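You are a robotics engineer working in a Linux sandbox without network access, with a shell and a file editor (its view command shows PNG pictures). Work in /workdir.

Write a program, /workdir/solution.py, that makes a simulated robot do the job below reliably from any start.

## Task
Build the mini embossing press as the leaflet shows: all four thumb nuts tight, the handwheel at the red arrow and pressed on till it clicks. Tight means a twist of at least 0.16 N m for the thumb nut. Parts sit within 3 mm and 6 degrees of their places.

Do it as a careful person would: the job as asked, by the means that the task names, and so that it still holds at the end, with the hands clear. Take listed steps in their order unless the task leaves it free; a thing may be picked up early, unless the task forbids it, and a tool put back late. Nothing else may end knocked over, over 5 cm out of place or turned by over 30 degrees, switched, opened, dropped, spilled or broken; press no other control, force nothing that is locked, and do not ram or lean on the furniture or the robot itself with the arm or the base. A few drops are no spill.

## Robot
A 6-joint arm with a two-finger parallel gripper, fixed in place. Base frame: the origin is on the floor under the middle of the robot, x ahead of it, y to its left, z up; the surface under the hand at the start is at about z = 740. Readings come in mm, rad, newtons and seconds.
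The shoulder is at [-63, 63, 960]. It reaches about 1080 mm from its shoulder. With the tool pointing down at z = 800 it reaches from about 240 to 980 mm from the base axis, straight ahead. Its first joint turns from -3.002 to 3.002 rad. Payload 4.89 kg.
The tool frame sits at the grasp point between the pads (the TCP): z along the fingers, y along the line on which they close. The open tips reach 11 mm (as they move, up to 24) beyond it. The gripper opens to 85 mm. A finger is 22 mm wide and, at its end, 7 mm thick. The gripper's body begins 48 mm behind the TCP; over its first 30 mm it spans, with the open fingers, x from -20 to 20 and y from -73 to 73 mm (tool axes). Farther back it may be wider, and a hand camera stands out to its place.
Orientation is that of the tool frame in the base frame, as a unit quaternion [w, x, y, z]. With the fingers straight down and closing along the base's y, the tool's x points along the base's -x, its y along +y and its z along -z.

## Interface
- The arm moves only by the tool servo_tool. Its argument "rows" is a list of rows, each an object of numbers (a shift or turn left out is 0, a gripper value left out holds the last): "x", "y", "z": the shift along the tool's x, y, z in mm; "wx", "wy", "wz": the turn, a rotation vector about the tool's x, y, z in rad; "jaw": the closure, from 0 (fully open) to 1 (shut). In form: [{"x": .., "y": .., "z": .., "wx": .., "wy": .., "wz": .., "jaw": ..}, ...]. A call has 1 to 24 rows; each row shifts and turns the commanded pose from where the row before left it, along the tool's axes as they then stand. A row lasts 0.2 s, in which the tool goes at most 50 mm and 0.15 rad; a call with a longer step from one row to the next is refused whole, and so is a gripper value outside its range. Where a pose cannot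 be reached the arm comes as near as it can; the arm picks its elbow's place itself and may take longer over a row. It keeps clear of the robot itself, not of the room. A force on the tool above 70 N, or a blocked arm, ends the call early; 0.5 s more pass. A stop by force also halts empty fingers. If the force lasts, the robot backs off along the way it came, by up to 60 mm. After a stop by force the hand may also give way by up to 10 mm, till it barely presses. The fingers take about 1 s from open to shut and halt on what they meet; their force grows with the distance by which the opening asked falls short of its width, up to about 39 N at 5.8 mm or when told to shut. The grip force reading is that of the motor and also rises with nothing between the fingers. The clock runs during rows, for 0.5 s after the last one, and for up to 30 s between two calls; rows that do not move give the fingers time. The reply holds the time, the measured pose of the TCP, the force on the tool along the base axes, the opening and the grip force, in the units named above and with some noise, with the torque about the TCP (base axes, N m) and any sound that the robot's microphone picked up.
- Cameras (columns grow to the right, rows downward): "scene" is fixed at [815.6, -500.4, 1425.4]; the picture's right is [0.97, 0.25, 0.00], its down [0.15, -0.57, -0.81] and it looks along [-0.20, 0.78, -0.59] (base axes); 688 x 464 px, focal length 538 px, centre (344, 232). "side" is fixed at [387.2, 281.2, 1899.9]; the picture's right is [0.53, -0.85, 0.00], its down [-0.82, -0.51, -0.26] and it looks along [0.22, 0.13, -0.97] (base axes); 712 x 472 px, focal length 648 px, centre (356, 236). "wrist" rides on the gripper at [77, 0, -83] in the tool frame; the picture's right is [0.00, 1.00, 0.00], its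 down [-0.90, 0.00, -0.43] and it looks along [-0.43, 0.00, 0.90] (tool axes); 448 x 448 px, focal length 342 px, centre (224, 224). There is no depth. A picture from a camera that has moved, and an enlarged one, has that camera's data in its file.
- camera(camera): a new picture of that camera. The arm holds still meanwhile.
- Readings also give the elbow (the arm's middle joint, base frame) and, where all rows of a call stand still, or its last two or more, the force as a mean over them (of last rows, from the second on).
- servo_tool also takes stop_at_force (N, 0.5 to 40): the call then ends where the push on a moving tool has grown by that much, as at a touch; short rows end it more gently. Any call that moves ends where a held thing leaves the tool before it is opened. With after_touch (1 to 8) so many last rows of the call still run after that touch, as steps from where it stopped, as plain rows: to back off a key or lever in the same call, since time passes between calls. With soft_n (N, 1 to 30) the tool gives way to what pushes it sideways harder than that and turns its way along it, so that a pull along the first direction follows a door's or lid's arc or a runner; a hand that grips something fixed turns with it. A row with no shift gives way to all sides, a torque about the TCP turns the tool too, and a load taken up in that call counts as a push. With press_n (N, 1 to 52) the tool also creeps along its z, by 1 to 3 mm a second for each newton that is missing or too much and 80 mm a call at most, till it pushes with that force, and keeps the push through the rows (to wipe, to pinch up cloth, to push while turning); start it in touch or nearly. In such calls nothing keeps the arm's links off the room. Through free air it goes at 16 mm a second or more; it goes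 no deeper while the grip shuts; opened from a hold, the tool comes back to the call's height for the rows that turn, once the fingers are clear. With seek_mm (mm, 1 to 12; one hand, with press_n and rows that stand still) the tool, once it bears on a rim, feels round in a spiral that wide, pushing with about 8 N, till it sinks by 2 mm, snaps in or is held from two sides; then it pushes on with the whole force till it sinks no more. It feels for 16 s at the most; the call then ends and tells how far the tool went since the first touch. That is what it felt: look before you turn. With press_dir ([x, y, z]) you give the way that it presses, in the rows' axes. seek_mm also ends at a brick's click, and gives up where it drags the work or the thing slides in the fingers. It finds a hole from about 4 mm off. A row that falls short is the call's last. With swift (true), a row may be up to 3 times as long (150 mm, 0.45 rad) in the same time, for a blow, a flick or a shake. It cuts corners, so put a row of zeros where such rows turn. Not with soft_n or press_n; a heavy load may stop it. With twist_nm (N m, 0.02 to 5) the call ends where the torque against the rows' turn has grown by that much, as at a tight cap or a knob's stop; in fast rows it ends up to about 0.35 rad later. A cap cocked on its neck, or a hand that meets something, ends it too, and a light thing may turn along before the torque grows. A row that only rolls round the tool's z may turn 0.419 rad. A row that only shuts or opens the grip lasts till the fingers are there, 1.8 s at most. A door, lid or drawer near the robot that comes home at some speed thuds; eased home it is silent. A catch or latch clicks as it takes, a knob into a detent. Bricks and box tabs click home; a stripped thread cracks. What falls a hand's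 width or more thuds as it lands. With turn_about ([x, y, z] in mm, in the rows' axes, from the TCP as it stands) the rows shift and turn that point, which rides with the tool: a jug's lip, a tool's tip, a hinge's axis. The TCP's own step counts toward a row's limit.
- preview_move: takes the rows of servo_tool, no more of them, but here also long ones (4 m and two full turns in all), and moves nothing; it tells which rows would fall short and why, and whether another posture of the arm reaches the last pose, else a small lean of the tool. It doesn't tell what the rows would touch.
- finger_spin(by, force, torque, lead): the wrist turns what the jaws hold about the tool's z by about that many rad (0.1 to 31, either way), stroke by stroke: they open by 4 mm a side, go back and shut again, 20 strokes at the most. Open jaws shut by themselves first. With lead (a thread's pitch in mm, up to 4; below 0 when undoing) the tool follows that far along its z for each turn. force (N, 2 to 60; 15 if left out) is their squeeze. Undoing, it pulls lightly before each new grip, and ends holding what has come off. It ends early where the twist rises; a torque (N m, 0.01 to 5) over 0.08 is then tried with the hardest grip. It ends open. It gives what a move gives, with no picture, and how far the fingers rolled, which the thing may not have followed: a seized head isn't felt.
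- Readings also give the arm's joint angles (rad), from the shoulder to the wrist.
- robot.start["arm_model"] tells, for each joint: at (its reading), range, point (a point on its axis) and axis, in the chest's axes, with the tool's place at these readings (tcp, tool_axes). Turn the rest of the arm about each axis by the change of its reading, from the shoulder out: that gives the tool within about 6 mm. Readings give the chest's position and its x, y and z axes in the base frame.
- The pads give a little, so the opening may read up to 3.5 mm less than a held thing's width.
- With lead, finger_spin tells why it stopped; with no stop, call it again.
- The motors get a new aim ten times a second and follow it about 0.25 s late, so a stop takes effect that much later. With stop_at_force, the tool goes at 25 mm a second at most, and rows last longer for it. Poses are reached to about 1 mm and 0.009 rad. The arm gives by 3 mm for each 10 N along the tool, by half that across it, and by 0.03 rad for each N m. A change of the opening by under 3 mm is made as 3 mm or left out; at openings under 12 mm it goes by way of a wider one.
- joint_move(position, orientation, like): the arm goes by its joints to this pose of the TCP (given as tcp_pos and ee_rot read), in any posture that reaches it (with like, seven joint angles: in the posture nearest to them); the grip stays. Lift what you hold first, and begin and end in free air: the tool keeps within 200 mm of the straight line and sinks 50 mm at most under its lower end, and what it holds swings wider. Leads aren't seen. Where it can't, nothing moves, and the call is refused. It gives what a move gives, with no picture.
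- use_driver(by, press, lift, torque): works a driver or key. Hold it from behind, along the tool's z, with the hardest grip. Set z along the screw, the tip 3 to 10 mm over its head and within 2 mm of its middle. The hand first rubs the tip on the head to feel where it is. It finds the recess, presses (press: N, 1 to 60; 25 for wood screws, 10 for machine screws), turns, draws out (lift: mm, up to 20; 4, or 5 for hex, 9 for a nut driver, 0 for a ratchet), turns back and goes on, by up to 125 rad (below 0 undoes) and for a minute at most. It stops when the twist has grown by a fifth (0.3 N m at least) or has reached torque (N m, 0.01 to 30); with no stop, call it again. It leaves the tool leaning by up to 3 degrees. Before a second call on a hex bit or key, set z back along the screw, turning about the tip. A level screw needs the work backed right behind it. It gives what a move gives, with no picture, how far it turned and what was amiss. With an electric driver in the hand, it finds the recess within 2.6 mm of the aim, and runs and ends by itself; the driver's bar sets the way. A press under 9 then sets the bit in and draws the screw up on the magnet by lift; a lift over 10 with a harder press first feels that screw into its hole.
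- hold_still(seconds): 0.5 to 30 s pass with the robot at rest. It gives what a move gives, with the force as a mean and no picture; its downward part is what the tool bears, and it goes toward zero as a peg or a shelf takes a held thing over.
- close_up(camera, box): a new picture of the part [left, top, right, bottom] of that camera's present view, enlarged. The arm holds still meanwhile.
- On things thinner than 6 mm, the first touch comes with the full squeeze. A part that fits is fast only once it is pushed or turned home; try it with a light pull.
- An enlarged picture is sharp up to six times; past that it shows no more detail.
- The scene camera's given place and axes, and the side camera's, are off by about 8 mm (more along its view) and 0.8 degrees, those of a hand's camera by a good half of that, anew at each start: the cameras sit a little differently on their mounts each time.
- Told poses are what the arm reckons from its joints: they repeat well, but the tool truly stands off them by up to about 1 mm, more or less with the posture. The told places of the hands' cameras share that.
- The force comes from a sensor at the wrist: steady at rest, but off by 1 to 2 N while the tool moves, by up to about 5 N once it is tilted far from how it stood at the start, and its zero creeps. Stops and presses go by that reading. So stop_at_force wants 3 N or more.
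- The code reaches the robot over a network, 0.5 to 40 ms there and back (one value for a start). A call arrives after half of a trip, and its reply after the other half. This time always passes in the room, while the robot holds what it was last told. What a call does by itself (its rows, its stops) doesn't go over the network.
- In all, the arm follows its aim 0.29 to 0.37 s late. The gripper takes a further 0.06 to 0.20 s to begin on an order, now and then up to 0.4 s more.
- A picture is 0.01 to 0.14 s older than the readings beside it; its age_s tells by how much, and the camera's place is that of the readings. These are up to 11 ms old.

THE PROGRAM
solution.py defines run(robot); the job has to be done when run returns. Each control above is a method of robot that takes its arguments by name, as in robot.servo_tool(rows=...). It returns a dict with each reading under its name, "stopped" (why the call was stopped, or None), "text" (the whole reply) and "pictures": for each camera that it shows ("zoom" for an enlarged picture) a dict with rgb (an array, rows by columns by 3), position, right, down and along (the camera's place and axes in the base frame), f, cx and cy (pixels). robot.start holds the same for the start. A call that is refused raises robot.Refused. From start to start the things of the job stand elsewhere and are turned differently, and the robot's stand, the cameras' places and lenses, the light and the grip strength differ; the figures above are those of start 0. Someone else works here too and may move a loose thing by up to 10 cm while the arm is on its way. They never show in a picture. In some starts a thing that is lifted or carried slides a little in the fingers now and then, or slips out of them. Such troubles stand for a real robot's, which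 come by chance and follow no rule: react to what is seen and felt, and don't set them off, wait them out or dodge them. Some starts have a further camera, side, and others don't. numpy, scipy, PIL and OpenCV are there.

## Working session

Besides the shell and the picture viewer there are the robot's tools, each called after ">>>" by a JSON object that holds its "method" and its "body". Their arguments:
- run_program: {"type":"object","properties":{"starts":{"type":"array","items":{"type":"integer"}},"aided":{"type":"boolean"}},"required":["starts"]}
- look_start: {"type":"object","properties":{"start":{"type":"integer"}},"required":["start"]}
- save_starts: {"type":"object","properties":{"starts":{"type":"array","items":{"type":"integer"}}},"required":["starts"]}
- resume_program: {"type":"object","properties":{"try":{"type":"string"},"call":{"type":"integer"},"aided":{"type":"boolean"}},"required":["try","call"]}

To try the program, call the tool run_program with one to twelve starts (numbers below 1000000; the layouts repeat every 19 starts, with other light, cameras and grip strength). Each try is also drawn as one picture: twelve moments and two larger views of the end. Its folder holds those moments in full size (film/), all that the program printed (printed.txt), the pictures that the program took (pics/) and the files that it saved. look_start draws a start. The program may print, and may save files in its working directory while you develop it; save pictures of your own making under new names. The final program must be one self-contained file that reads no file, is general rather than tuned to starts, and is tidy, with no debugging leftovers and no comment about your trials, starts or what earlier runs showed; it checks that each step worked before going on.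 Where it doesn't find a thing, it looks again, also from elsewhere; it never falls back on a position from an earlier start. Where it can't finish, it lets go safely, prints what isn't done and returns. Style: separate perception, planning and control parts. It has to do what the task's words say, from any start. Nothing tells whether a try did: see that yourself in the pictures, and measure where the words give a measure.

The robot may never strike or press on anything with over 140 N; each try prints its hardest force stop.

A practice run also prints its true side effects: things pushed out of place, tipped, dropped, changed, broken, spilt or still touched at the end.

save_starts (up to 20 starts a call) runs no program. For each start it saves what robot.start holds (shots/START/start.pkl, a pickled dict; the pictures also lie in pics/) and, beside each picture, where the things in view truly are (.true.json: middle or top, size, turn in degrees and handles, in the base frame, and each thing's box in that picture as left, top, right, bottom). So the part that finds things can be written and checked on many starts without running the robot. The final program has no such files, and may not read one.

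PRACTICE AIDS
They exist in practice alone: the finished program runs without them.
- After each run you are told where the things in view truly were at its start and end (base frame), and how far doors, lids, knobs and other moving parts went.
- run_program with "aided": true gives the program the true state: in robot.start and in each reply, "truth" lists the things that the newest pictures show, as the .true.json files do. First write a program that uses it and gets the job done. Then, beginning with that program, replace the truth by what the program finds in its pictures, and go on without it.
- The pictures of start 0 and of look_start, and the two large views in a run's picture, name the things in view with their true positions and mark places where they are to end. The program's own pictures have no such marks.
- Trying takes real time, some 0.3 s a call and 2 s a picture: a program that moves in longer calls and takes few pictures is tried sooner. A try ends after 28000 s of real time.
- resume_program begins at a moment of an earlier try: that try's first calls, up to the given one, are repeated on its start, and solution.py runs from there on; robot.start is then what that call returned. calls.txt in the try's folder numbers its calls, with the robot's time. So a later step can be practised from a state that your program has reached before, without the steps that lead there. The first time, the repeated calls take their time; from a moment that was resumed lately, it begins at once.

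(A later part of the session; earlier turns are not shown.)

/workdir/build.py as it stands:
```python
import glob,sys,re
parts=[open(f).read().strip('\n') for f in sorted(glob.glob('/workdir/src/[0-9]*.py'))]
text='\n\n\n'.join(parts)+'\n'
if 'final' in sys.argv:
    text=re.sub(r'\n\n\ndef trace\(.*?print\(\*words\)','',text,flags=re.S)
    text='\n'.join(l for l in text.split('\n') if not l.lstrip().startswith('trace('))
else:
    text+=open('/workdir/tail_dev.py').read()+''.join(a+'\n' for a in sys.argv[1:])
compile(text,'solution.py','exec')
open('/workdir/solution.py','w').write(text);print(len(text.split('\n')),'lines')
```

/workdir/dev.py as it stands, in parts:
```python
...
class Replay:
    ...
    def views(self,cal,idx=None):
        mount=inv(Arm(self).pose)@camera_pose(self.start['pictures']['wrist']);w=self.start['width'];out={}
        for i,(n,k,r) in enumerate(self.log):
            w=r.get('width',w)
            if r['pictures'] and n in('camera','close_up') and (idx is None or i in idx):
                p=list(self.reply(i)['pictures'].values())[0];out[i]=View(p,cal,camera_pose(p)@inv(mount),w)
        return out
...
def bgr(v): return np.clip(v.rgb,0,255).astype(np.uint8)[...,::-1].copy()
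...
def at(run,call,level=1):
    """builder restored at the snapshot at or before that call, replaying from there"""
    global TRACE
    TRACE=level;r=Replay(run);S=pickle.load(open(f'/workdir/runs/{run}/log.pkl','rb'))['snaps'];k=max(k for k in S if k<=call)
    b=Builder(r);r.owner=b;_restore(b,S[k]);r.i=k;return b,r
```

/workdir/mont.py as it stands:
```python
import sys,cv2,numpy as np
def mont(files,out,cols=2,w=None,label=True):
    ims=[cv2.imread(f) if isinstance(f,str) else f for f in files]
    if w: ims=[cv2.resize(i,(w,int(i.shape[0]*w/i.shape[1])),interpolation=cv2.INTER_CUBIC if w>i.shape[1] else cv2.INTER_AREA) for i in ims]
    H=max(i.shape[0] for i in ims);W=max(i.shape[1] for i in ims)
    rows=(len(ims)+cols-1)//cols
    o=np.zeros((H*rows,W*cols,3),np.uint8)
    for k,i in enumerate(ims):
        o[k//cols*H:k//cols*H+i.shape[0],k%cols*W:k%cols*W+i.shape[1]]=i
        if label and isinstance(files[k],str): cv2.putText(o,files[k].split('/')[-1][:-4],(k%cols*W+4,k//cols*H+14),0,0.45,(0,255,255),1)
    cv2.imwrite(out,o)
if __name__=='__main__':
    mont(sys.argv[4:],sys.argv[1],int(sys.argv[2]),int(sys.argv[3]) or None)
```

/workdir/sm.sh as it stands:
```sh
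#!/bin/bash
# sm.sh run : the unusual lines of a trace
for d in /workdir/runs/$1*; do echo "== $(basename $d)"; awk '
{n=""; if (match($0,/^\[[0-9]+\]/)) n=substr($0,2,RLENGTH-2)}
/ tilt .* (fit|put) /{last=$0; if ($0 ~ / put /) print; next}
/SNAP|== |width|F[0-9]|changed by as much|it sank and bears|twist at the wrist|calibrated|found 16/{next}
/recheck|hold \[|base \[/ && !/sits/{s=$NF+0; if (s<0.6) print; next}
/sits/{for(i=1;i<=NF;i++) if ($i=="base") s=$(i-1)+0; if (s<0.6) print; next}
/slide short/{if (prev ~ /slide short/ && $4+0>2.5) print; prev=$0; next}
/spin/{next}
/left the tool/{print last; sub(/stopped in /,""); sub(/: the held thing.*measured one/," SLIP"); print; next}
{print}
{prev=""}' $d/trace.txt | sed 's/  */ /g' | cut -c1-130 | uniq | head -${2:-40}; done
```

```bash
cd /workdir && sed -n 1,290p src/60_job.py
```

```text
class Builder:
    """The skills of the job: going places, looking, picking, fitting and letting go."""

    def __init__(self, robot):
        self.arm, self.world = Arm(robot), World()
        self.eyes = Eyes(robot, self.arm)
        self.planner = Planner(Kinematics(robot.start), self.world, self.eyes.mount)
        self.load, self.grasp, self.released, self.searches = None, None, None, 0

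    def go(self, goal, stride=45.0):
        legs = self.planner.route(self.arm.aim, goal, self.arm.width, self.load)
        if legs is None:
            raise Setback("there is no free route")
        for leg in legs:
            if not self.arm.follow(self.planner.leg(*leg, stride), 2 * (leg is legs[-1])):
                raise Setback("the arm was stopped on its way")
        self.arm.trust_reading()

    def open_hand(self):
        if self.load is None and self.arm.width < FULL_OPENING - 3:
            self.arm.grip(FULL_OPENING)

    def views_from(self, tools, look=None):
        """The views from those of the poses that the arm gets to."""
        views = []
        self.open_hand()
        for tool in tools:
            try:
                self.go(tool)
            except Setback as setback:
                trace("  viewpoint skipped:", setback)
                if self.load and not self.holds():
                    raise
            else:
                views.append(look() if look else self.eyes.look(self.load))
        return views

    def views_of(self, centre, distance, count, apart=26):
        opening = self.arm.width if self.load else FULL_OPENING
        for farther in (0, 110, -50):
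            tools = self.planner.viewpoints(centre, distance + farther, self.arm.aim, count, opening, self.load, apart)
            if tools:
                return self.views_from(tools)
        return []

    # Getting to know the table

    def survey(self, shift=0.0):
        views = self.views_from(self.planner.survey(shift))
        if len(views) < 3:
            raise Setback("too few views of the table")
        return views

    def calibrate(self):
        """Measures the hand camera's mounting, the base's pose and the table's height."""
        press, sightings = self.world.press, []
        for tool in self.planner.calibration():
            for view in self.views_from([tool], lambda: self.eyes.look_closely(apply(press.pose, 50 * Z), 135)):
                spread = 1.0 if len(sightings) < 5 else 0.4
                fit = locate(press, [view], [], spread * np.array([8, 8, 8, 1, 1, 2]))
                fit = refine(press.shape, fit.pose, [view], np.diag([9.0, 9, 9, 3, 3, 3]), reaches=(1.0, 0.7, 0.7))
                trace("  sighting", np.round(step_between(press.pose, fit.pose), 1), round(fit.support, 2), level=2)
                if fit.support > 0.6:
                    sightings.append((view, inv(view.pose) @ fit.pose, fit.covariance))
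                    press.pose = calibrate(sightings, self.eyes.calibration)
        if len(sightings) < 6:
            raise Setback("the base was not seen well enough")
        press.pose = turned_to_mark(press, [view for view, _, _ in sightings])
        trace("calibrated", len(sightings), np.round(step_between(frame(), self.eyes.calibration.error), 2), np.round(press.pose[:3, 3], 1), round(heading_of(press.pose[:, 0]), 1))

    def explore(self, shift):
        """Maps the table, calibrates the camera on the base, and finds the parts."""
        world = self.world
        world.site = Site(self.eyes.overview(), [], TABLE_HEIGHT)
        world.site.admit(self.arm.pose[:3, 3])
        views = self.survey(shift)
        self.eyes.calibration.cast = colour_cast([{"rgb": view.rgb} for view in views])
        world.site = Site(views, [], TABLE_HEIGHT)
        if not world.find_press(views, *world.site.extent):
            raise Setback("the base is not in sight")
        self.calibrate()
        world.site = Site(views, world.things, world.press.pose[2, 3])
        world.update(views, *world.site.extent)
        if world.missing():
            views += self.survey(shift + 8)
            world.update(views, *world.site.extent)
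        world.site = Site(views, world.things, world.site.level)
        trace("found", len(world.loose), "missing", [kind.name for kind in world.missing()])

    def inspect(self, centre, reach=130, distance=235, count=2, doubted=()):
        """Looks at a place from several sides and updates what is known there."""
        views = self.views_of(centre, distance, count)
        self.world.update(views, centre, reach, doubted)
        return views

    def falling_line(self, kind):
        """The poses through which the part that was last in the fingers would have sunk, if it is of this kind."""
        if self.released is None or self.released.kind is not kind:
            return []
        height = apply(self.released.pose, kind.shape.hull)[:, 2].min() - self.world.site.level
        sunk = (Thing(kind, shifted(self.released.pose, -drop * Z)) for drop in np.arange(0, max(height, 1), 12))
        return list(filter(self.world.rests, sunk))[:4]

    def seek(self, place):
        """Looks for missing parts: around the place, all over the table, and then on the press and on other parts."""
        world = self.world
        self.searches += 1
        if place is not None:
            self.inspect(place, 260, 380, 3)
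        if world.missing():
            views = self.survey(5.0 * (self.searches % 3 - 1))
            world.update(views, *world.site.extent, doubted=world.loose)
            world.site = Site(views, world.things, world.site.level)
        for centre in (world.press.centre, place):
            views = self.views_of(centre, 300 + 40 * (self.searches % 3), 3, apart=35) if world.missing() and centre is not None else []
            for kind in world.missing():
                world.add_astray(kind, views, centre, 170, self.falling_line(kind))
        trace("sought; missing", [kind.name for kind in world.missing()])

    # Picking

    def recheck(self, thing):
        """Makes sure from close by that the thing is still where it was."""
        view = self.eyes.look()
        fit = locate(thing, [view], self.world.things, doubt_of(thing, 1.5, 5))
        moved = step_between(thing.pose, fit.pose)
        trace("  recheck", np.round(moved, 1), round(fit.support, 2))
        if fit.support < 0.4 or norm(moved[:3]) > 4:
            self.world.loose = self.planner.others(thing, self.world.press)
            raise Setback(f"the {thing.kind.name} is not where it was", thing.centre)
        thing.pose = fit.pose if thing.kind.axis is None or thing.kind.axis is Z else spun_towards(fit.pose, X, thing.pose)

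    def pick(self, pick):
        arm, thing, way = self.arm, pick.thing, way_out(pick.tool)
        arm.grip(pick.opening)
        self.go(shifted(pick.tool, 55 * way))
        try:
            self.recheck(thing)
            if not arm.line(pick.tool, 4.5, stop_at_force=5):
                raise Setback(f"the fingers met something on the way to the {thing.kind.name}")
            self.recheck(thing)
            arm.grip(0)
            trace("  width", arm.width, "of", pick.grasp.width)
            if not -4 < arm.width - pick.grasp.width < 1.5:
                arm.grip(pick.opening)
                raise Setback(f"the {thing.kind.name} is not between the pads")
        except Setback:
            arm.line(shifted(arm.aim, 55 * way))
            raise
        self.grasp, self.load = pick.grasp, Thing(thing.kind, pick.grasp.hold, thing.shape)
        self.world.loose = self.planner.others(thing, self.world.press)
        if thing.kind is not BASE:
            self.lift(way)
            self.measure_load(self.eyes.look())

    def lift(self, way):
        """Raises the part just gripped till it hangs free, off the posts too; lets go of it if it is caught."""
        arm, load = self.arm, self.load
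        free = arm.line(shifted(arm.aim, 8 * way), 2.5, settle=0, stop_at_force=14) and arm.line(shifted(arm.aim, 42 * way), 12)
        for _ in range(6):
            if free and self.planner.room_for(apply(arm.aim @ load.pose, load.shape.skin), [self.world.press]) < 5:
                free = arm.line(shifted(arm.aim, 20 * Z), 4, stop_at_force=14)
        if not free:
            self.let_go(way, 4)
            raise Setback(f"the {load.kind.name} is caught", self.released.centre)

    def holds(self):
        return self.load is not None and self.arm.width > self.grasp.width - 5

    def measure_load(self, view):
        """Finds how the part lies in the fingers now; tells whether the picture showed that."""
        load, kind = self.load, self.load.kind
        if not self.holds():
            raise Setback(f"the {kind.name} is no longer in the fingers")
        held = Thing(kind, view.tool @ load.pose, load.shape)
        for doubt in ((1.5, 0.5, 1.5, 1, 3, 1), (5, 1, 5, 2, 10, 2), (8, 2, 8, 6, 25, 6)):
            fit = locate(held, [view], self.world.things, doubt, view.tool[:3, :3])
            hold = inv(view.tool) @ fit.pose
            hold = hold if kind.axis is None else spun_towards(hold, kind.axis, load.pose)
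            trace("  hold", np.round(step_between(load.pose, hold), 2), round(fit.support, 2))
            if fit.support > 0.62:
                load.pose = hold
                return True
        return False

    # Putting down

    def unload(self):
        """Notes that the part is no longer in the fingers, and where it left them."""
        if self.load:
            self.load, self.released = None, Thing(self.load.kind, self.arm.pose @ self.load.pose)

    def let_go(self, way, gap):
        self.unload()
        self.arm.grip(min(self.grasp.width + 2 * gap, FULL_OPENING))
        self.arm.line(shifted(self.arm.aim, 16 * way), 4, settle=0)
        self.arm.line(shifted(self.arm.aim, 40 * way), 14)

    def put_down(self, pose):
        """Sets the held part on the table at that pose."""
        arm, load = self.arm, self.load
        self.go(shifted(pose, 30 * Z) @ inv(load.pose), 30)
        self.measure_load(self.eyes.look())
        tool = pose @ inv(load.pose)
        arm.line(shifted(tool, 10 * Z), 5)
        arm.line(shifted(tool, -10 * Z), 1.3, stop_at_force=3.5)
        self.world.loose.append(Thing(load.kind, arm.pose @ load.pose))
        self.let_go(way_out(tool), 5)

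    def set_aside(self):
        """Puts the held part on open ground, as nearly upright as its place in the fingers allows."""
        planner, things = self.planner, self.world.things
        self.measure_load(self.eyes.look())
        held, grasp = Thing(self.load.kind, self.arm.pose @ self.load.pose), Grasp(self.load.pose, self.grasp.width)
        spots = planner.spots(held.shape, held.centre, things)[:25]
        for _, up in planner.ups_of(held)[1]:
            pose = planner.putting_down(held, grasp, up, spots, things, 0)
            if pose is not None:
                return self.put_down(pose)
        raise Setback(f"there is no place to put the {held.kind.name} down")

    def move_press(self, plan):
        """Lifts the base just clear of all around it and sets it down in its new place."""
        arm, world, press = self.arm, self.world, self.world.press
        self.pick(plan.pick)
        start, end = arm.aim, plan.goal @ inv(self.load.pose)
        for lift in (7, 18, 50, 85, 120):
            legs = [shifted(start, lift * Z), shifted(end, lift * Z)]
            if self.planner.clearance(self.planner.leg(*legs, 10), arm.width, world.loose, self.load, 0) > 5:
                break
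        try:
            arm.line(legs[0], 3)
            poses = [legs[0]] + self.planner.leg(*legs, 10)
            arm.follow([nudged(a, step_between(a, b) * t) for a, b in zip(poses, poses[1:]) for t in (0.5, 1)])
            arm.line(shifted(end, 5 * Z), 5)
            arm.line(shifted(end, -8 * Z), 1.3, stop_at_force=15)
        finally:
            moved = step_between(press.pose, arm.pose @ self.load.pose)
            press.pose = nudged(press.pose, moved * [1, 1, 0, 0, 0, 1])
            self.let_go(way_out(end), 6)

    # Fitting

    def align(self, goal, doubts):
        """From one picture of both the held part and the press: the tool pose that has the part at its goal."""
        view, press, load = self.eyes.look(), self.world.press, self.load
        self.measure_load(view)
        for shift in doubts:
            things = self.world.loose + [Thing(load.kind, view.tool @ load.pose)]
            fit = locate(press, [view], things, doubt_of(press, shift, 2 * shift))
            trace("  base", np.round(step_between(press.pose, fit.pose), 2), round(fit.support, 2))
            if fit.support > 0.55:
                break
        if fit.support < 0.42:
            raise Setback("the press is not where it was")
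        press.pose = frame(about(Z, heading_of(fit.pose[:, 0])), fit.pose[:3, 3])
        if self.planner.room_to_fit(load.kind, Grasp(load.pose, self.grasp.width), goal, [], press, 0.3) <= 0:
            raise Setback(f"the {load.kind.name} has shifted too far in the fingers")
        return press.pose @ goal @ inv(load.pose)

    def slide(self, tool, way, seat):
        """Goes along the way, slowly where the part may catch, till a push or the seat stops it."""
        distances = [(self.arm.aim[:3, 3] - tool[:3, 3]) @ way]
        while distances[-1] > seat.let_go - seat.beyond + 0.6:
            distances.append(distances[-1] - (3.0 if seat.let_go + 7 < distances[-1] < seat.meets - 17 else 1.25))
        if distances[1:]:
            self.arm.follow([shifted(tool, distance * way) for distance in distances[1:]], stop_at_force=6)

    def approach(self, goal, way):
        """Brings the held part in line with its goal, short of touching; returns the tool's pose at the goal."""
        arm, (first, last) = self.arm, self.load.kind.seat.looks
        self.go(shifted(self.world.press.pose @ goal @ inv(self.load.pose), first * way), 32)
        tool = self.align(goal, (0.6, 3, 8))
        arm.line(shifted(tool, first * way), 7, settle=0)
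        for _ in range(3):
            if not arm.line(shifted(tool, last * way), 4.5, stop_at_force=8):
                arm.line(shifted(arm.aim, 25 * way), 5)
                raise Setback("something is in the way on the press")
            arm.trust_reading()
            before, tool = tool, self.align(goal, (0.3, 3))
            if norm(step_between(before, tool)) < 1.5:
                break
        return tool

    def insert(self, tool, way, unloaded):
        """Slides the held part home, feeling for the way in wherever it catches."""
        arm, seat = self.arm, self.load.kind.seat
        for seek in (2, 2, 3, 4, None):
            self.slide(tool, way, seat)
            if (arm.pose[:3, 3] - tool[:3, 3]) @ way > seat.let_go + 2.5:
```

```bash
cd /workdir && sed -n 290,520p src/60_job.py
```

```text
            if (arm.pose[:3, 3] - tool[:3, 3]) @ way > seat.let_go + 2.5:
                before = self.load.pose
                self.measure_load(self.eyes.look())
                tool = shifted(tool, tool[:3, :3] @ (before - self.load.pose)[:3, 3] @ way * way)
            distance = (arm.pose[:3, 3] - tool[:3, 3]) @ way
            trace("  slide short", round(distance - seat.let_go, 1), "force", np.round(arm.force, 1), "off", np.round(step_between(tool, arm.pose), 1))
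            if distance < seat.let_go + 2.5:
                return
            if seek:
                arm.press(-way, np.clip(unloaded + 6, 2, 12), seek)
                tool = shifted(arm.aim, (tool[:3, 3] - arm.aim[:3, 3]) @ way * way)
        arm.line(shifted(arm.aim, (seat.looks[0] - distance) * way), 3)
        raise Setback(f"the {self.load.kind.name} does not go on")

    def click_home(self, way, unloaded):
        """Presses the wheel on till it clicks, with less force than would push the press away."""
        for force in (8, 12, 15):
            if not self.arm.clicked:
                self.arm.press(-way, unloaded + force)
                trace("  press", force, np.round(self.arm.pose[:3, 3], 1), np.round(self.arm.force, 1), self.arm.clicked)
        return self.arm.clicked

    def tighten(self, seated):
        """Runs the nut down, from the top of its post to the seated place, till it is tight."""
        arm, opening = self.arm, self.grasp.width + 10
        self.unload()
        arm.grip(opening)
        rolled = 0.0
        for _ in range(5):
            tips = max(NUT.seat.let_go - 1.8 - rolled * THREAD_PITCH / (2 * np.pi), -2)
            centred = frame(pointing_down(heading_of(-arm.aim[:, 0])), seated + (tips + tip_reach(self.grasp.width)) * Z)
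            arm.trust_reading()
            arm.follow([nudged(centred, np.array([0, 0, 1.5, 0, 0, 0]))] * 2 + [centred])
            arm.spin(by=15, force=15, torque=NUT_TORQUE, lead=THREAD_PITCH)
            rolled += arm.reading["fingers rolled"]
            trace("  spin", round(rolled, 1), round(arm.pose[2, 3] - centred[2, 3], 1), np.round(arm.reading["wrist_torque"], 2))
            if "twist" in str(arm.reading["stopped"]):
                return True
        return False

    def sits(self, kind, goal, views):
        """Whether the views show a part sitting at its goal; if so it is noted as fitted."""
        world, way = self.world, kind.seat.way
        if not views:
            return False
        built = Thing(BASE, world.press.pose, world.press.shape.carrying(kind.shape, goal))
        built.pose = locate(built, views, world.loose, doubt_of(built, 1.5, 2)).pose
        part = Thing(kind, built.pose @ goal)
        fit = locate(part, views, world.loose + [Thing(BASE, built.pose, world.press.shape)], (1.5,) * 5 + (8 if kind is NUT else 1.5,))
        pose = inv(built.pose) @ fit.pose
        miss = step_between(goal, pose if kind.axis is None else spun_towards(pose, kind.axis, goal))
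        trace("  sits", np.round(miss, 1), round(fit.support, 2), "base", np.round(step_between(world.press.pose, built.pose)[[0, 1, 2, 5]], 1))
        if fit.support < 0.45 or norm(miss[:3]) > 2.8 or abs(miss[:3] @ way) > 1.8 or norm(miss[3:]) > 4:
            return False
        world.press.pose = built.pose
        world.fit_on(kind, nudged(pose, -0.7 * miss))
        return True

    def has_dropped_home(self, thing):
        """Whether a part that needs no more than its weight lies in its place already; if so it is noted as fitted."""
        world, kind = self.world, thing.kind
        goals = [frame(turn, place) for place in self.planner.free_places(kind) for turn in kind.seat.turns or kind.alike]
        for goal in goals if kind not in (NUT, WHEEL) else ():
            pose = inv(world.press.pose) @ thing.pose
            miss = step_between(goal, pose if kind.axis is None else spun_towards(pose, kind.axis, goal))
            if norm(miss[:3]) < 6 and norm(miss[3:]) < 8:
                world.loose.remove(thing)
                if self.sits(kind, goal, self.views_of(thing.centre, 240, 3)):
                    return True
                world.loose.append(thing)
                break
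        return False

    def fit(self, goal):
        arm, world, kind = self.arm, self.world, self.load.kind
        way = world.press.pose[:3, :3] @ kind.seat.way
        tool = self.approach(goal, way)
        unloaded, arm.clicked, fast = arm.force @ way, False, True
        self.insert(tool, way, unloaded)
        if kind is NUT:
            fast = self.tighten((world.press.pose @ goal)[:3, 3])
        elif kind is WHEEL:
            fast = self.click_home(way, unloaded)
        self.let_go(way, 7 if kind is NUT else 3.5)
        if not fast:
            raise Setback(f"the {kind.name} is not fast")
        if not (self.sits(kind, goal, [self.eyes.look()]) or self.sits(kind, goal, self.views_of(apply(world.press.pose, goal[:3, 3]), 240, 3))):
            raise Setback(f"the {kind.name} does not sit as it should")

    def withdraw(self):
        """Raises the hand well clear of everything."""
        top = self.planner.raised(self.arm.aim, self.world.site.level + 260)
        if top is not None:
            self.go(top, 30)


# ======================================================================================
# The job
# ======================================================================================

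def get_ready(builder):
    for shift in (0.0, 8.0, -5.0):
        try:
            return builder.explore(shift)
        except Setback as setback:
            print(f"Looking again: {setback}.")
    raise Setback("the table could not be made out")


def shift_press(builder):
    """Turns and shifts the base to where the hand can do all the work on it; tells whether it now stands so."""
    builder.inspect(builder.world.press.centre, 220, 330)
    plan = builder.planner.press_move()
    if plan is None:
        raise Setback("there is no better place for the base")
    trace("moving the base by", np.round(step_between(builder.world.press.pose, plan.goal)))
    builder.move_press(plan)
    builder.inspect(builder.world.press.centre, 220, 330)
    return builder.planner.suits(builder.world.press.pose)


def look_again(builder, thing, thorough=False):
    """The thing as it is seen from close by."""
    def matches():
        return sorted((other for other in world.loose if other.kind is thing.kind and norm(other.centre - centre) < 40),
                      key=lambda other: norm(other.centre - centre))

    world, centre = builder.world, thing.centre
    views = builder.inspect(centre, count=2 + thorough, doubted=[thing])
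    if views and (thorough or not matches()):
        hints = matches()[:1]
        world.loose = [other for other in world.loose if other not in hints]
        world.add_astray(thing.kind, views, centre, thing.shape.radius + 25, hints + [thing])
    if not matches():
        raise Setback(f"the {thing.kind.name} is not where it was", centre)
    return matches()[0]


def advance(builder, kind, setbacks):
    """Makes one move towards fitting the parts of this kind; tells whether they are all on now."""
    world, planner = builder.world, builder.planner
    candidates = sorted((thing for thing in world.loose if thing.kind is kind), key=lambda thing: norm(thing.centre - world.press.centre))
    if not candidates:
        raise Setback(f"no {kind.name} is in sight")
    thing = look_again(builder, candidates[setbacks // 3 % len(candidates)], setbacks % 3 == 2)
    if builder.has_dropped_home(thing):
        return not planner.free_places(kind)
    plan = planner.plan(thing)
    if plan and plan.pick.thing is not thing:
        plan = planner.indirect(planner.picks(look_again(builder, plan.pick.thing)), thing.centre)
    if plan is None:
        raise Setback(f"there is no way to take the {kind.name}")
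    trace(plan.pick.thing.kind.name, np.round(thing.centre), np.round(thing.pose[2, :3], 2), "tilt", round(tilt_of(plan.pick.tool)), "w", plan.pick.grasp.width, round(plan.pick.opening), "cost", round(plan.cost, 1), "fit" if plan.fitted else "put", np.round(plan.goal[:3, 3]))
    builder.pick(plan.pick)
    if plan.fitted:
        builder.fit(plan.goal)
    else:
        builder.put_down(plan.goal)
    return not planner.free_places(kind)


def recover(builder, setback):
    """Frees the hand and finds whatever has gone astray."""
    world = builder.world
    if builder.holds():
        builder.inspect(world.press.centre, 240, 380, 3)
        builder.set_aside()
    else:
        place = np.r_[builder.arm.pose[:2, 3], world.site.level] if builder.load else setback.place
        builder.unload()
        builder.seek(place)


def persist(builder, step, tries):
    """Repeats a step, recovering from its setbacks, till it reports success, keeps failing or has used its tries."""
    setbacks, pending = [], None
    for _ in range(tries):
        try:
            if pending:
                recover(builder, pending)
            pending = None
            if step(len(setbacks)):
                return True
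            setbacks.clear()
        except Setback as setback:
            print(f"Setback: {setback}.")
            setbacks.append(str(setback))
            pending = setback
            if setbacks.count(str(setback)) > 5:
                break
    return False


def build(builder):
    world, planner = builder.world, builder.planner
    get_ready(builder)
    for kind in ORDER:
        if not (planner.suits if world.fitted else planner.suits_well)(world.press.pose) and planner.press_picks():
            persist(builder, lambda _: shift_press(builder), 4)
        if not persist(builder, lambda setbacks: advance(builder, kind, setbacks), 24):
            raise Setback(f"the {kind.name} could not be fitted")
        trace("==", kind.name, "done at", builder.arm.reading["clock"])


def leave(builder):
    """Ends with empty fingers and the hand clear of everything."""
    for action in (builder.set_aside, builder.withdraw) if builder.holds() else (builder.withdraw,):
        try:
            action()
        except Setback as setback:
            print(f"On leaving: {setback}.")


def run(robot):
    builder = Builder(robot)
    try:
        build(builder)
        print("The press is built.")
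    except Setback as setback:
        fitted = [thing.kind for thing in builder.world.fitted]
        print(f"Stopped: {setback}. Not done:",
              ", ".join(f"{len(kind.seat.places) - fitted.count(kind)} x {kind.name}" for kind in ORDER if builder.planner.free_places(kind)))
    if builder.world.site:
        leave(builder)
```

```bash
cd /workdir && python build.py && ./sm.sh 027 70 | grep -v "^$" | awk '/== 027_start(100|102|105)/{p=1} /== 027_start(101|103|104|35|36)/{p=0} p'
```

```text
2385 lines
== 027_start100
[52] moving the base by [ 0. 0. 0. -0. 0. -130.]
[75] foot bearing [476. 626. 764.] [0. 0. 1.] tilt 0 w 17.75 36 cost 1.8 fit [66. 0. 33.]
[83] stop: row 5 SLIP [477. 626. 841.1] [-0.9 0.4 -0. ] 0.0
Setback: the part slipped out of the fingers.
[90] sought; missing []
[106] DROP foot bearing [530. 424. 935.] to press 47
Setback: dropped for the test.
[144] astray foot bearing [(array([581., 474., 772.]), array([ 0.96, -0.07, -0.28]), np.False_)]
[144] sought; missing []
[150] astray foot bearing [(array([581., 474., 772.]), array([ 0.93, -0.07, -0.35]), np.False_)]
Setback: there is no way to take the foot bearing.
[150] sought; missing []
[181] astray foot bearing [(array([581., 474., 772.]), array([ 0.94, -0.08, -0.33]), np.False_)]
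Setback: there is no way to take the foot bearing.
[181] sought; missing []
[185] astray foot bearing [(array([582., 474., 772.]), array([ 0.91, -0.05, -0.42]), np.False_)]
Setback: there is no way to take the foot bearing.
[185] sought; missing []
[191] astray foot bearing [(array([581., 474., 772.]), array([ 0.95, -0.08, -0.3 ]), np.False_)]
Setback: there is no way to take the foot bearing.
[191] sought; missing []
[195] astray foot bearing [(array([581., 474., 772.]), array([ 0.95, -0.07, -0.29]), np.False_)]
Setback: there is no way to take the foot bearing.
[195] sought; missing []
[199] astray foot bearing [(array([581., 474., 772.]), array([ 0.95, -0.08, -0.3 ]), np.False_)]
Setback: there is no way to take the foot bearing.
[199] sought; missing []
[205] astray foot bearing [(array([581., 474., 772.]), array([ 0.95, -0.07, -0.3 ]), np.False_)]
Setback: there is no way to take the foot bearing.
Stopped: the foot bearing could not be fitted. Not done: 1 x foot bearing, 1 x long drive roller, 2 x feed table, 2 x double beari
== 027_start102
[48] moving the base by [-24. -12. 0. 0. -0. 170.]
[198] slide short 4.5 force [-0.3 -1.1 -0.4] off [-0.9 0.1 10.5 -0.1 0.1 0.2]
[246] DROP double bearing [748. 507. 939.] to press 60
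Setback: dropped for the test.
[282] astray double bearing [(array([746., 487., 814.]), array([ 0.99, -0.01, 0.14]), np.False_)]
[282] sought; missing []
[286] astray double bearing [(array([746., 487., 815.]), array([ 0.99, -0.01, 0.13]), np.False_)]
[286] double bearing [746. 487. 815.] [ 0.99 -0.01 0.13] tilt 22 w 75.7 85 cost 20.0 put [564. 360. 756.]
[381] slide short 22.7 force [0.5 0.8 0.2] off [ 0.3 0.2 22.7 -0.2 -0. -0.1]
[407] slide short 23.6 force [0.8 0.4 1.6] off [ 0.5 -0.3 23.6 -0. 0.4 0.1]
[515] heard: thud
[515] DROP thumb nut [571. 514. 910.] to press 167
Setback: dropped for the test.
[522] sought; missing []
[526] thumb nut [495. 446. 746.] [-0. -0. -1.] tilt 15 w 26.2 44 cost 13.7 put [368. 528. 754.]
[548] thumb nut [368. 528. 754.] [ 0.01 -0.01 -1. ] tilt 1 w 26.2 44 cost 10.9 put [508. 584. 754.]
[569] thumb nut [508. 584. 755.] [ 0. -0. -1.] tilt 0 w 26.2 44 cost 10.8 put [368. 528. 754.]
[590] thumb nut [368. 528. 754.] [ 0.01 -0. -1. ] tilt 0 w 26.2 44 cost 11.0 put [508. 584. 754.]
[611] thumb nut [507. 585. 755.] [-0.01 -0. -1. ] tilt 0 w 26.2 44 cost 10.8 put [564. 444. 746.]
[632] thumb nut [564. 444. 747.] [-0. -0. -1.] tilt 0 w 26.2 44 cost 10.7 put [508. 584. 754.]
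[653] thumb nut [508. 584. 755.] [ 0.01 -0. -1. ] tilt 0 w 26.2 44 cost 10.8 put [368. 528. 754.]
[674] thumb nut [368. 529. 754.] [-0.01 0. -1. ] tilt 1 w 26.2 44 cost 10.9 put [508. 584. 754.]
[695] thumb nut [508. 585. 755.] [-0.01 -0. -1. ] tilt 0 w 26.2 44 cost 10.9 put [368. 528. 754.]
[716] thumb nut [368. 528. 755.] [-0.01 -0. -1. ] tilt 1 w 26.2 44 cost 10.8 put [508. 584. 754.]
[737] thumb nut [508. 585. 755.] [-0.01 0. -1. ] tilt 1 w 26.2 44 cost 10.8 put [368. 528. 754.]
[747] stop: row 4 SLIP [415. 552.1 810.2] [0.5 0.3 0.2] 0.0
Setback: the part slipped out of the fingers.
[754] sought; missing []
[758] thumb nut [471. 574. 755.] [ 0.01 0. -1. ] tilt 0 w 26.2 44 cost 10.8 put [564. 444. 746.]
[779] thumb nut [564. 445. 746.] [ 0. -0. -1.] tilt 0 w 26.2 44 cost 11.0 put [424. 500. 754.]
[800] thumb nut [423. 500. 754.] [ 0.01 -0. -1. ] tilt 0 w 26.2 44 cost 11.0 put [564. 444. 746.]
[821] thumb nut [563. 444. 747.] [ 0. -0.01 -1. ] tilt 0 w 26.2 44 cost 10.8 put [424. 500. 754.]
[842] thumb nut [424. 500. 755.] [-0.01 0.01 -1. ] tilt 1 w 26.2 44 cost 10.8 put [564. 444. 746.]
[863] thumb nut [564. 445. 746.] [-0. 0. -1.] tilt 0 w 26.2 44 cost 11.0 put [508. 584. 754.]
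[884] thumb nut [508. 584. 755.] [ 0.01 -0. -1. ] tilt 0 w 26.2 44 cost 10.9 put [368. 528. 754.]
[905] thumb nut [368. 528. 754.] [ 0.01 -0. -1. ] tilt 0 w 26.2 44 cost 11.0 put [508. 584. 754.]
[926] thumb nut [508. 585. 755.] [-0.01 -0. -1. ] tilt 1 w 26.2 44 cost 10.9 put [368. 528. 754.]
[947] thumb nut [368. 529. 754.] [ 0. -0.01 -1. ] tilt 1 w 26.2 44 cost 10.9 put [508. 584. 754.]
Stopped: the thumb nut could not be fitted. Not done: 2 x thumb nut, 1 x handwheel
== 027_start105
[170] heard: thud
[170] DROP feed table [680. 341. 943.] to press 84
Setback: dropped for the test.
[177] sought; missing []
Setback: the feed table is not where it was.
[195] sought; missing []
[201] astray feed table [(array([736., 301., 769.]), array([0. , 0.94, 0.33]), np.False_)]
[238] DROP double bearing [587. 494. 918.] to press 97
Setback: dropped for the test.
[245] sought; missing []
[249] double bearing [554. 519. 748.] [ 1. 0. -0.] tilt 0 w 75.7 85 cost 12.8 put [396. 528. 756.]
[286] base [-0.06 0.05 -0.04 -0.01 -0.01 0. ] 0.57
[308] base [ 0.62 -0.17 -0.03 -0.01 -0.02 0.09] 0.54
[308] base [ 1.01 -0.55 -0.35 0. -0.02 -0.05] 0.54
[308] base [ 0.77 -0.09 -0.09 -0. -0.03 0.28] 0.53
[311] base [-0.13 -0.1 0.21 0.01 -0.02 -0.06] 0.54
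[311] base [-0.27 -0.38 0.21 0.01 -0.01 -0.42] 0.58
[314] slide short 23.7 force [-0.4 0.8 -0.4] off [ 0.6 0.1 23.7 0.2 0.1 0.1]
[365] DROP bearing cap [643. 464. 911.] to press 62
Setback: dropped for the test.
[401] astray bearing cap [(array([629., 473., 827.]), array([-0.19, -0.47, 0.86]), np.False_)]
[401] sought; missing []
[405] astray bearing cap [(array([629., 473., 827.]), array([-0.15, -0.47, 0.87]), np.False_)]
[420] base [ 0.11 0. -0.15 0.01 0. 0.06] 0.59
[446] DROP bearing cap [589. 388. 917.] to press 39
Setback: dropped for the test.
[481] astray bearing cap [(array([593., 400., 836.]), array([-0.31, 0.37, 0.88]), np.False_)]
[481] sought; missing []
[485] astray bearing cap [(array([593., 400., 836.]), array([-0.31, 0.37, 0.88]), np.False_)]
[521] base [ 0.24 0.13 -0. -0. 0. 0.02] 0.54
[521] base [ 1.45 9.37 0.02 -0. 0. -0.36] 0.42
[521] base [ 1.35 9.56 0.01 -0. 0. -0.24] 0.45
[524] base [0.44 0.31 0.01 0. 0. 0.04] 0.46
[524] base [ 4.84 -2.86 -0.28 0. 0. -0.12] 0.51
[526] base [ 0.41 0.57 -0.07 -0. -0. 0.02] 0.42
[526] base [ 0.32 1.36 0.05 -0. 0. -0.34] 0.56
[528] slide short 19.8 force [0.1 0. 0.3] off [-0.2 0.2 19.8 -0.1 -0.2 -0. ]
[531] slide short 19.9 force [0. 0.5 0.6] off [ 0.3 -0.2 19.9 0.2 -0.3 0.5]
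[534] slide short 19.9 force [-0.9 0.5 0.6] off [ 0.4 -0.9 19.9 0.1 0. 0.8]
[537] slide short 19.8 force [0.2 0.9 1. ] off [-0.1 0.1 19.8 0. 0. 0. ]
[540] slide short 19.7 force [ 0.5 -0.1 1.3] off [-0.3 0.1 19.7 0.1 0. 1. ]
Setback: the handle plate does not go on.
[571] base [-0.06 0.12 -0.01 -0. -0. 0.01] 0.3
[571] base [ 2.48 2.65 -0.01 -0. 0. 0.02] 0.52
[574] base [ 0.15 0.04 -0.01 -0. 0. 0. ] 0.1
[576] base [ 0.14 0.18 0.02 -0.01 0. 0.02] 0.21
[578] base [ 0.12 0.15 0.07 -0.01 0. 0.03] 0.19
[583] slide short 19.2 force [0. 0.3 1.1] off [ 0.5 -0.8 19.2 0.2 -0.2 0.9]
[586] slide short 19.3 force [ 0.6 -0.1 1.4] off [ 0.6 -0.3 19.3 -0.4 0.3 0.9]
[589] slide short 19.0 force [0.5 0.7 2.7] off [ 0.1 0.1 19. -0. 0.1 -0.1]
[592] slide short 19.0 force [-0.3 0.4 2.3] off [-0.1 0. 19. 0. 0. 0. ]
Setback: the handle plate does not go on.
[614] astray handle plate [(array([256., 752., 757.]), array([0., 0., 1.]), np.True_)]
[628] base [ 0.77 0.7 0.06 -0. 0. -0.01] 0.44
[633] slide short 19.0 force [ 0.2 -0.5 2.3] off [ 0.1 -0.9 19. -0.2 -0.1 0.9]
[636] slide short 18.6 force [0.2 0.3 1.4] off [ 0.5 -0.8 18.6 -0.2 0.1 0.7]
[639] slide short 19.1 force [0.4 0.6 1.7] off [ 0.5 -0.5 19.1 -0.1 -0.2 1. ]
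[642] slide short 18.4 force [-0.1 0.6 1.9] off [-0.1 -0.2 18.4 0.2 -0.2 0.1]
Setback: the handle plate does not go on.
[676] base [-0.22 -0.2 -0.03 0. -0. 0. ] 0.41
[676] base [ 2.28 2.93 -0.03 0. -0. 0. ] 0.31
Setback: the press is not where it was.
[707] base [-0.08 0.1 -0.01 -0. -0. -0.02] 0.07
[707] base [ 4.17 5.35 -0. -0. 0. -0.04] 0.33
[707] base [ 6.19 3.73 -0.01 0. 0. 1.59] 0.31
Setback: the press is not where it was.
[728] astray handle plate [(array([257., 752., 757.]), array([0., 0., 1.]), np.True_)]
[742] base [ 0.12 0.29 -0.04 -0. 0. -0.04] 0.25
[742] base [ 0.88 1.46 0.04 0. -0. 0.06] 0.55
[744] base [ 0.42 0.39 0.02 0. 0. -0.02] 0.51
```

```bash
cd /workdir && cat dev.py pr.sh ed.py; ls runs/027_start102 runs/027_start102/film | head -40
```

```text
import glob,pickle,time,sys,os
os.environ.setdefault('OMP_NUM_THREADS','1');os.environ.setdefault('OPENBLAS_NUM_THREADS','1')
for _f in sorted(glob.glob('/workdir/src/[0-9]*.py')): exec(compile(open(_f).read(),_f,'exec'))
from mont import mont
np.set_printoptions(precision=2,suppress=True,linewidth=170)
def load(run):
    d=pickle.load(open(glob.glob(f'/workdir/runs/{run}*/log.pkl')[0],'rb'))
    return d['log'] if isinstance(d,dict) else d
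def draw(view,lines,up=2,res=None,text=None):
    im=cv2.resize(np.clip(view.rgb,0,255).astype(np.uint8)[...,::-1],None,fx=up,fy=up,interpolation=cv2.INTER_CUBIC)
    for k,l in enumerate(lines):
        for i,p in enumerate(l.pixels):
            col=(0,255,0) if l.rim[i] else (255,200,0)
            if res is not None and not (abs(res[k][0][i])<1 and res[k][1][i]>0.3): col=(0,0,255)
            cv2.circle(im,tuple(int(v) for v in np.round(((p+.5)*up-.5)*16)),12,col,-1,cv2.LINE_AA,4)
    if text: cv2.putText(im,text,(4,14),0,0.5,(0,255,255),1)
    return im
def site_image(site,things=(),box=(50,-350,1400,1050)):
    h=site.heights-site.level
    im=np.dstack([np.clip(60+h*.7,0,255),np.where(h>4,110,170)*site.even+40,np.where(site.area,160,40)]).astype(np.uint8)
    im[site.indoors<5]=(0,0,0)
    for t in things:
        for c in t.shape.corners:
            cv2.polylines(im,[cv2.convexHull(np.round(site.grid.cells(apply(t.pose,c))).astype(np.int32))],True,(255,255,255),1)
    a,b=site.grid.cells(box[:2]).astype(int),site.grid.cells(box[2:]).astype(int)
    return np.ascontiguousarray(im[a[1]:b[1],a[0]:b[0]][::-1])
class End(BaseException): pass
class Replay:
    """Feeds back the replies of a recorded try."""
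    Refused=RuntimeError
    def __init__(self,run,upto=None):
        d=pickle.load(open(glob.glob(f'/workdir/runs/{run}/log.pkl')[0],'rb'));self.start,self.log=d['start'],d['log'];self.i=0;self.upto=upto or len(self.log)
    def reply(self,i):
        r=dict(self.log[i][2]);r['pictures']={k:dict(p,rgb=cv2.imdecode(p['rgb'],1)) for k,p in r['pictures'].items()};return r
    def __getattr__(self,name):
        def call(**kw):
            while self.i<self.upto and self.log[self.i][0]!=name and name in('camera','close_up'): 
                if self.log[self.i][0] in('camera','close_up'): raise End('diverged at %d'%self.i)
                self.owner.arm.reading=self.log[self.i][2];self.i+=1
            if self.i>=self.upto: raise End('end')
            if self.log[self.i][0]!=name:
                return next(r for n,_,r in self.log[:self.i][::-1] if 'tcp_pos' in r)
            self.i+=1;return self.reply(self.i-1)
        return call
    def views(self,cal,idx=None):
        mount=inv(Arm(self).pose)@camera_pose(self.start['pictures']['wrist']);w=self.start['width'];out={}
        for i,(n,k,r) in enumerate(self.log):
            w=r.get('width',w)
            if r['pictures'] and n in('camera','close_up') and (idx is None or i in idx):
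                p=list(self.reply(i)['pictures'].values())[0];out[i]=View(p,cal,camera_pose(p)@inv(mount),w)
        return out
def replay(run,upto=None,level=1):
    global TRACE
    TRACE=level;r=Replay(run,upto);b=Builder(r);r.owner=b
    try: build(b)
    except (End,Setback) as e: print('replay over:',e,r.i)
    return b,r
def bgr(v): return np.clip(v.rgb,0,255).astype(np.uint8)[...,::-1].copy()
def over(v,thing,up=2,blockers=(),text=None,crop=None):
    l=outline(thing.shape,thing.pose,v,blockers);sc=np.median(norm(l.gains,axis=1)) if len(l.points) else 1
    res=find_edges(l,max(1.5,.7*sc),v.likeness(*thing.kind.colours)) if len(l.points) else None
    if res is not None: res=(res[0]/(1.5*np.hypot(.45,.2*sc)),res[1])
    im=draw(v,[l],up,[res] if res is not None else None)
    if crop:
        c=(v.project(thing.centre)*up).astype(int);h=int(crop*v.scale(thing.centre)*up);c=np.clip(c,0,im.shape[0]);im=np.pad(im,((h,h),(h,h),(0,0)))[c[1]:c[1]+2*h,c[0]:c[0]+2*h].copy()
    if text: cv2.putText(im,text,(4,20),0,0.7,(0,255,255),2)
    return im
_t=open('/workdir/tail_dev.py').read()
_KINDS={k.name:k for k in ORDER+(BASE,)}
exec(_t[_t.index('def _snap('):_t.index('def advance(')])
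def at(run,call,level=1):
    """builder restored at the snapshot at or before that call, replaying from there"""
    global TRACE
    TRACE=level;r=Replay(run);S=pickle.load(open(f'/workdir/runs/{run}/log.pkl','rb'))['snaps'];k=max(k for k in S if k<=call)
    b=Builder(r);r.owner=b;_restore(b,S[k]);r.i=k;return b,r
#!/bin/bash
# pr.sh run from to
awk -v a=$2 -v b=$3 '{if (match($0,/^\[[0-9]+\]/)) n=substr($0,2,RLENGTH-2)+0; if (n>=a && n<=b) print}' /workdir/runs/$1/trace.txt | sed 's/stopped in row \([0-9]*\): the force.*got/F\1/; s/  */ /g' | cut -c1-${4:-140}
def sub(f,a,b,n=1):
    f='/workdir/src/'+[g for g in __import__('os').listdir('/workdir/src') if g.startswith(f)][0]
    s=open(f).read();assert s.count(a)>=1,(f,a);assert n==0 or s.count(a)==n,(f,a,s.count(a));open(f,'w').write(s.replace(a,b))
def between(f,a,b,new):
    f='/workdir/src/'+[g for g in __import__('os').listdir('/workdir/src') if g.startswith(f)][0]
    s=open(f).read();assert s.count(a)==1,(a,s.count(a));i=s.index(a);j=s.index(b,i+1) if b else len(s);open(f,'w').write(s[:i]+new+s[j:])
runs/027_start102:
calls.txt
film
film.png
log.pkl
pics
printed.txt
solution.py
trace.txt

runs/027_start102/film:
00_0s.png
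01_54s.png
02_124s.png
03_198s.png
04_315s.png
05_448s.png
06_693s.png
07_920s.png
08_1201s.png
09_1481s.png
10_1734s.png
11_2109s.png
```

```bash
cd /workdir && ./pr.sh 027_start102 185 235; echo; ./pr.sh 027_start105 196 290 | grep -v SNAP; tail -25 runs/027_start102/printed.txt | cut -c1-250
```

```text
[187] hold [-0.26 0.06 -0.03 -0.15 -0.14 0.03] 0.87
[191] hold [ 0.16 -0.29 -0. 0.27 -0.08 -0.07] 0.82
[191] base [ 0.2 0.32 -0. 0.01 -0. 0.04] 0.73
[194] hold [ 4.45 -0.85 0.22 0.79 3.75 -0.03] 0.86
[194] base [ 0.27 -0.21 0.02 0.02 -0. 0.01] 0.69
[196] hold [ 0.23 -0.24 -0.25 0.14 0.06 0.06] 0.78
[196] base [ 0.08 0.01 -0.1 0.01 -0.01 0.02] 0.69
[197] stop: F16 [652.1 481.8 845.2] [-0.3 -1.1 -0.4] 6.0
[198] hold [-1.45 1. -0.47 -1. -0.56 0.66] 0.8
[198] slide short 4.5 force [-0.3 -1.1 -0.4] off [-0.9 0.1 10.5 -0.1 0.1 0.2]
[199] stop: stopped in row 2: it sank and bears again, or is held from two sides; the commanded pose is now the measured one [648.2 480.7 83
[199] slide short -6.2 force [-1.4 -1. 2.1] off [ 0. -0. -0.2 0. 0. 0. ]
[203] sits [ 0.4 -0.4 0.4 0.4 0.1 0. ] 0.85 base [ 0.3 0.1 -0. 0.1]
[203] == feed table done at 382.9
[203] SNAP
[208] double bearing [518. 602. 764.] [ 0.01 -0. 1. ] tilt 0 w 17.75 36 cost 1.3 fit [66. 0. 67.]
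[211] recheck [-0.2 0.2 0.1 -0.4 0. -0.1] 0.88
[213] recheck [-0. -0.2 0.4 0.1 -0.1 0.1] 0.89
[214] width 18.0 of 17.75
[217] hold [-0.55 -0.23 0.1 0.82 -0.59 -0.04] 0.92
[220] hold [ 0.16 -0.01 -0.22 -0.14 0.29 0.07] 0.9
[220] base [-0.67 -0.01 -0. -0. 0. -0.04] 0.76
[223] hold [-0.18 -0.02 0.18 0.09 -0.13 -0.02] 0.9
[223] base [ 0.11 0.03 0.06 -0.02 -0.03 0. ] 0.7
[225] slide short -0.0 force [ 0.1 -0. 3.3] off [ 0.1 1.1 -0. 0.2 0.1 -0.2]
[229] sits [-0.6 -0.5 -0.2 -0.2 -0.2 -0.2] 0.86 base [ 0. 0.2 -0. -0. ]
[229] SNAP
[234] double bearing [466. 527. 764.] [0. 0. 1.] tilt 0 w 17.75 36 cost 1.3 fit [-66. 0. 67.]

[201] astray feed table [(array([736., 301., 769.]), array([0. , 0.94, 0.33]), np.False_)]
[201] feed table [736. 301. 769.] [0. 0.94 0.33] tilt 46 w 6 24 cost 12.3 fit [ 0. 45. 16.]
[204] recheck [-0.6 0.7 0. 0.9 0.2 0.1] 0.8
[206] recheck [ 1.3 3.1 -1.8 -1.1 -0.2 -0.7] 0.84
[207] width 5.9 of 6
[210] hold [-0.18 -0.14 0.91 0.68 1.04 -0.01] 0.83
[212] hold [-1.15 0.49 -1.02 -0.62 -1.23 -0.88] 0.79
[212] base [ 0.28 -0.12 0. -0.01 -0.03 0.09] 0.62
[215] hold [ 1.38 -0.21 -1.1 0.03 0.52 0.69] 0.87
[215] base [-0.15 0.19 0.19 0.03 0. 0.01] 0.69
[217] hold [ 0.35 -0.28 0. 0.04 0.42 0.01] 0.84
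[217] base [ 0.1 -0.01 0.21 0.01 -0.02 -0.06] 0.68
[218] slide short 1.2 force [-0.1 2.4 -0.4] off [-0.2 0. 7.2 0.3 0. -0.2]
[222] sits [-0.7 -0.4 -0.6 -0.4 1. 0.7] 0.91 base [-0. -0.3 -0.2 -0. ]
[222] == feed table done at 422.9
[227] double bearing [357. 518. 764.] [ 0. -0. 1.] tilt 0 w 17.75 36 cost 1.3 fit [-66. 0. 67.]
[230] recheck [ 0.2 -0.3 0.2 -0.3 -0.3 -0.1] 0.86
[232] recheck [-0. -0. -0.3 -0. 0.2 0. ] 0.86
[233] width 17.9 of 17.75
[236] hold [ 0.54 0.33 0.08 -0.02 -0.03 -0.05] 0.89
[238] DROP double bearing [587. 494. 918.] to press 97
Setback: dropped for the test.
[245] sought; missing []
[249] double bearing [554. 519. 748.] [ 1. 0. -0.] tilt 0 w 75.7 85 cost 12.8 put [396. 528. 756.]
[254] recheck [-0.1 -0.2 -0.2 0.4 0.2 0. ] 0.87
[256] recheck [ 0.1 -0.1 0.1 -0.4 -0.1 0.2] 0.83
[257] width 76.0 of 75.7
[260] hold [-0.67 0.41 -0.32 -0.43 -0.61 -0.07] 0.82
[262] hold [ 0.14 0.01 -0.16 -0.27 0.48 -0.18] 0.83
[264] stop: F9 [396.1 527.7 765.3] [0.7 0.4 0.5] 76.0
[271] double bearing [397. 528. 756.] [ 1. 0. -0.01] tilt 60 w 75.7 85 cost 16.1 fit [66. 0. 67.]
[274] recheck [ 0.2 0. -0.1 -0.5 0.4 -0. ] 0.84
[276] recheck [-0.1 -0. -0.3 0.1 -0. -0.1] 0.86
[277] width 76.0 of 75.7
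[280] hold [ 0.02 0.35 1.7 -0.11 -0.55 -0.36] 0.88
[283] hold [-0.24 0.06 0.29 0.06 0.06 0.01] 0.85
[283] base [-0.25 -0.04 -0.08 -0.02 0.01 0.03] 0.61
[286] hold [-0.03 0.02 0.02 0.12 -0.05 0.07] 0.86
[286] base [-0.06 0.05 -0.04 -0.01 -0.01 0. ] 0.57
[288] stop: F20 [583.7 355.6 822. ] [-0.1 -1.2 -0.9] 76.0
[288] slide short 0.4 force [-0.1 -1.2 -0.9] off [ 0.2 0.6 0.4 0.2 -0.2 0.2]
Setback: dropped for the test.
Setback: dropped for the test.
Setback: the part slipped out of the fingers.
Stopped: the thumb nut could not be fitted. Not done: 2 x thumb nut, 1 x handwheel
real s 1737 cpu 330 calls 966 pictures 302
```

```bash
cd /workdir && cat > t39.py <<'E'
from dev import *
run=sys.argv[1];idx=list(map(int,sys.argv[2:]))
b,r=at(run,idx[0]);V=r.views(b.eyes.calibration)
ims=[]
for i in idx:
    k=min(k for k in V if k>=i-1);im=bgr(V[k]);cv2.putText(im,str(k+1),(4,20),0,0.7,(0,255,255),2);ims.append(cv2.resize(im,(448,448)))
while len(ims)%3: ims.append(ims[0]*0)
cv2.imwrite('v/a.png',np.vstack([np.hstack(ims[i:i+3]) for i in range(0,len(ims),3)]))
E
python t39.py 027_start105 222 283 308 399 480 521
```

```text
(no output)
```

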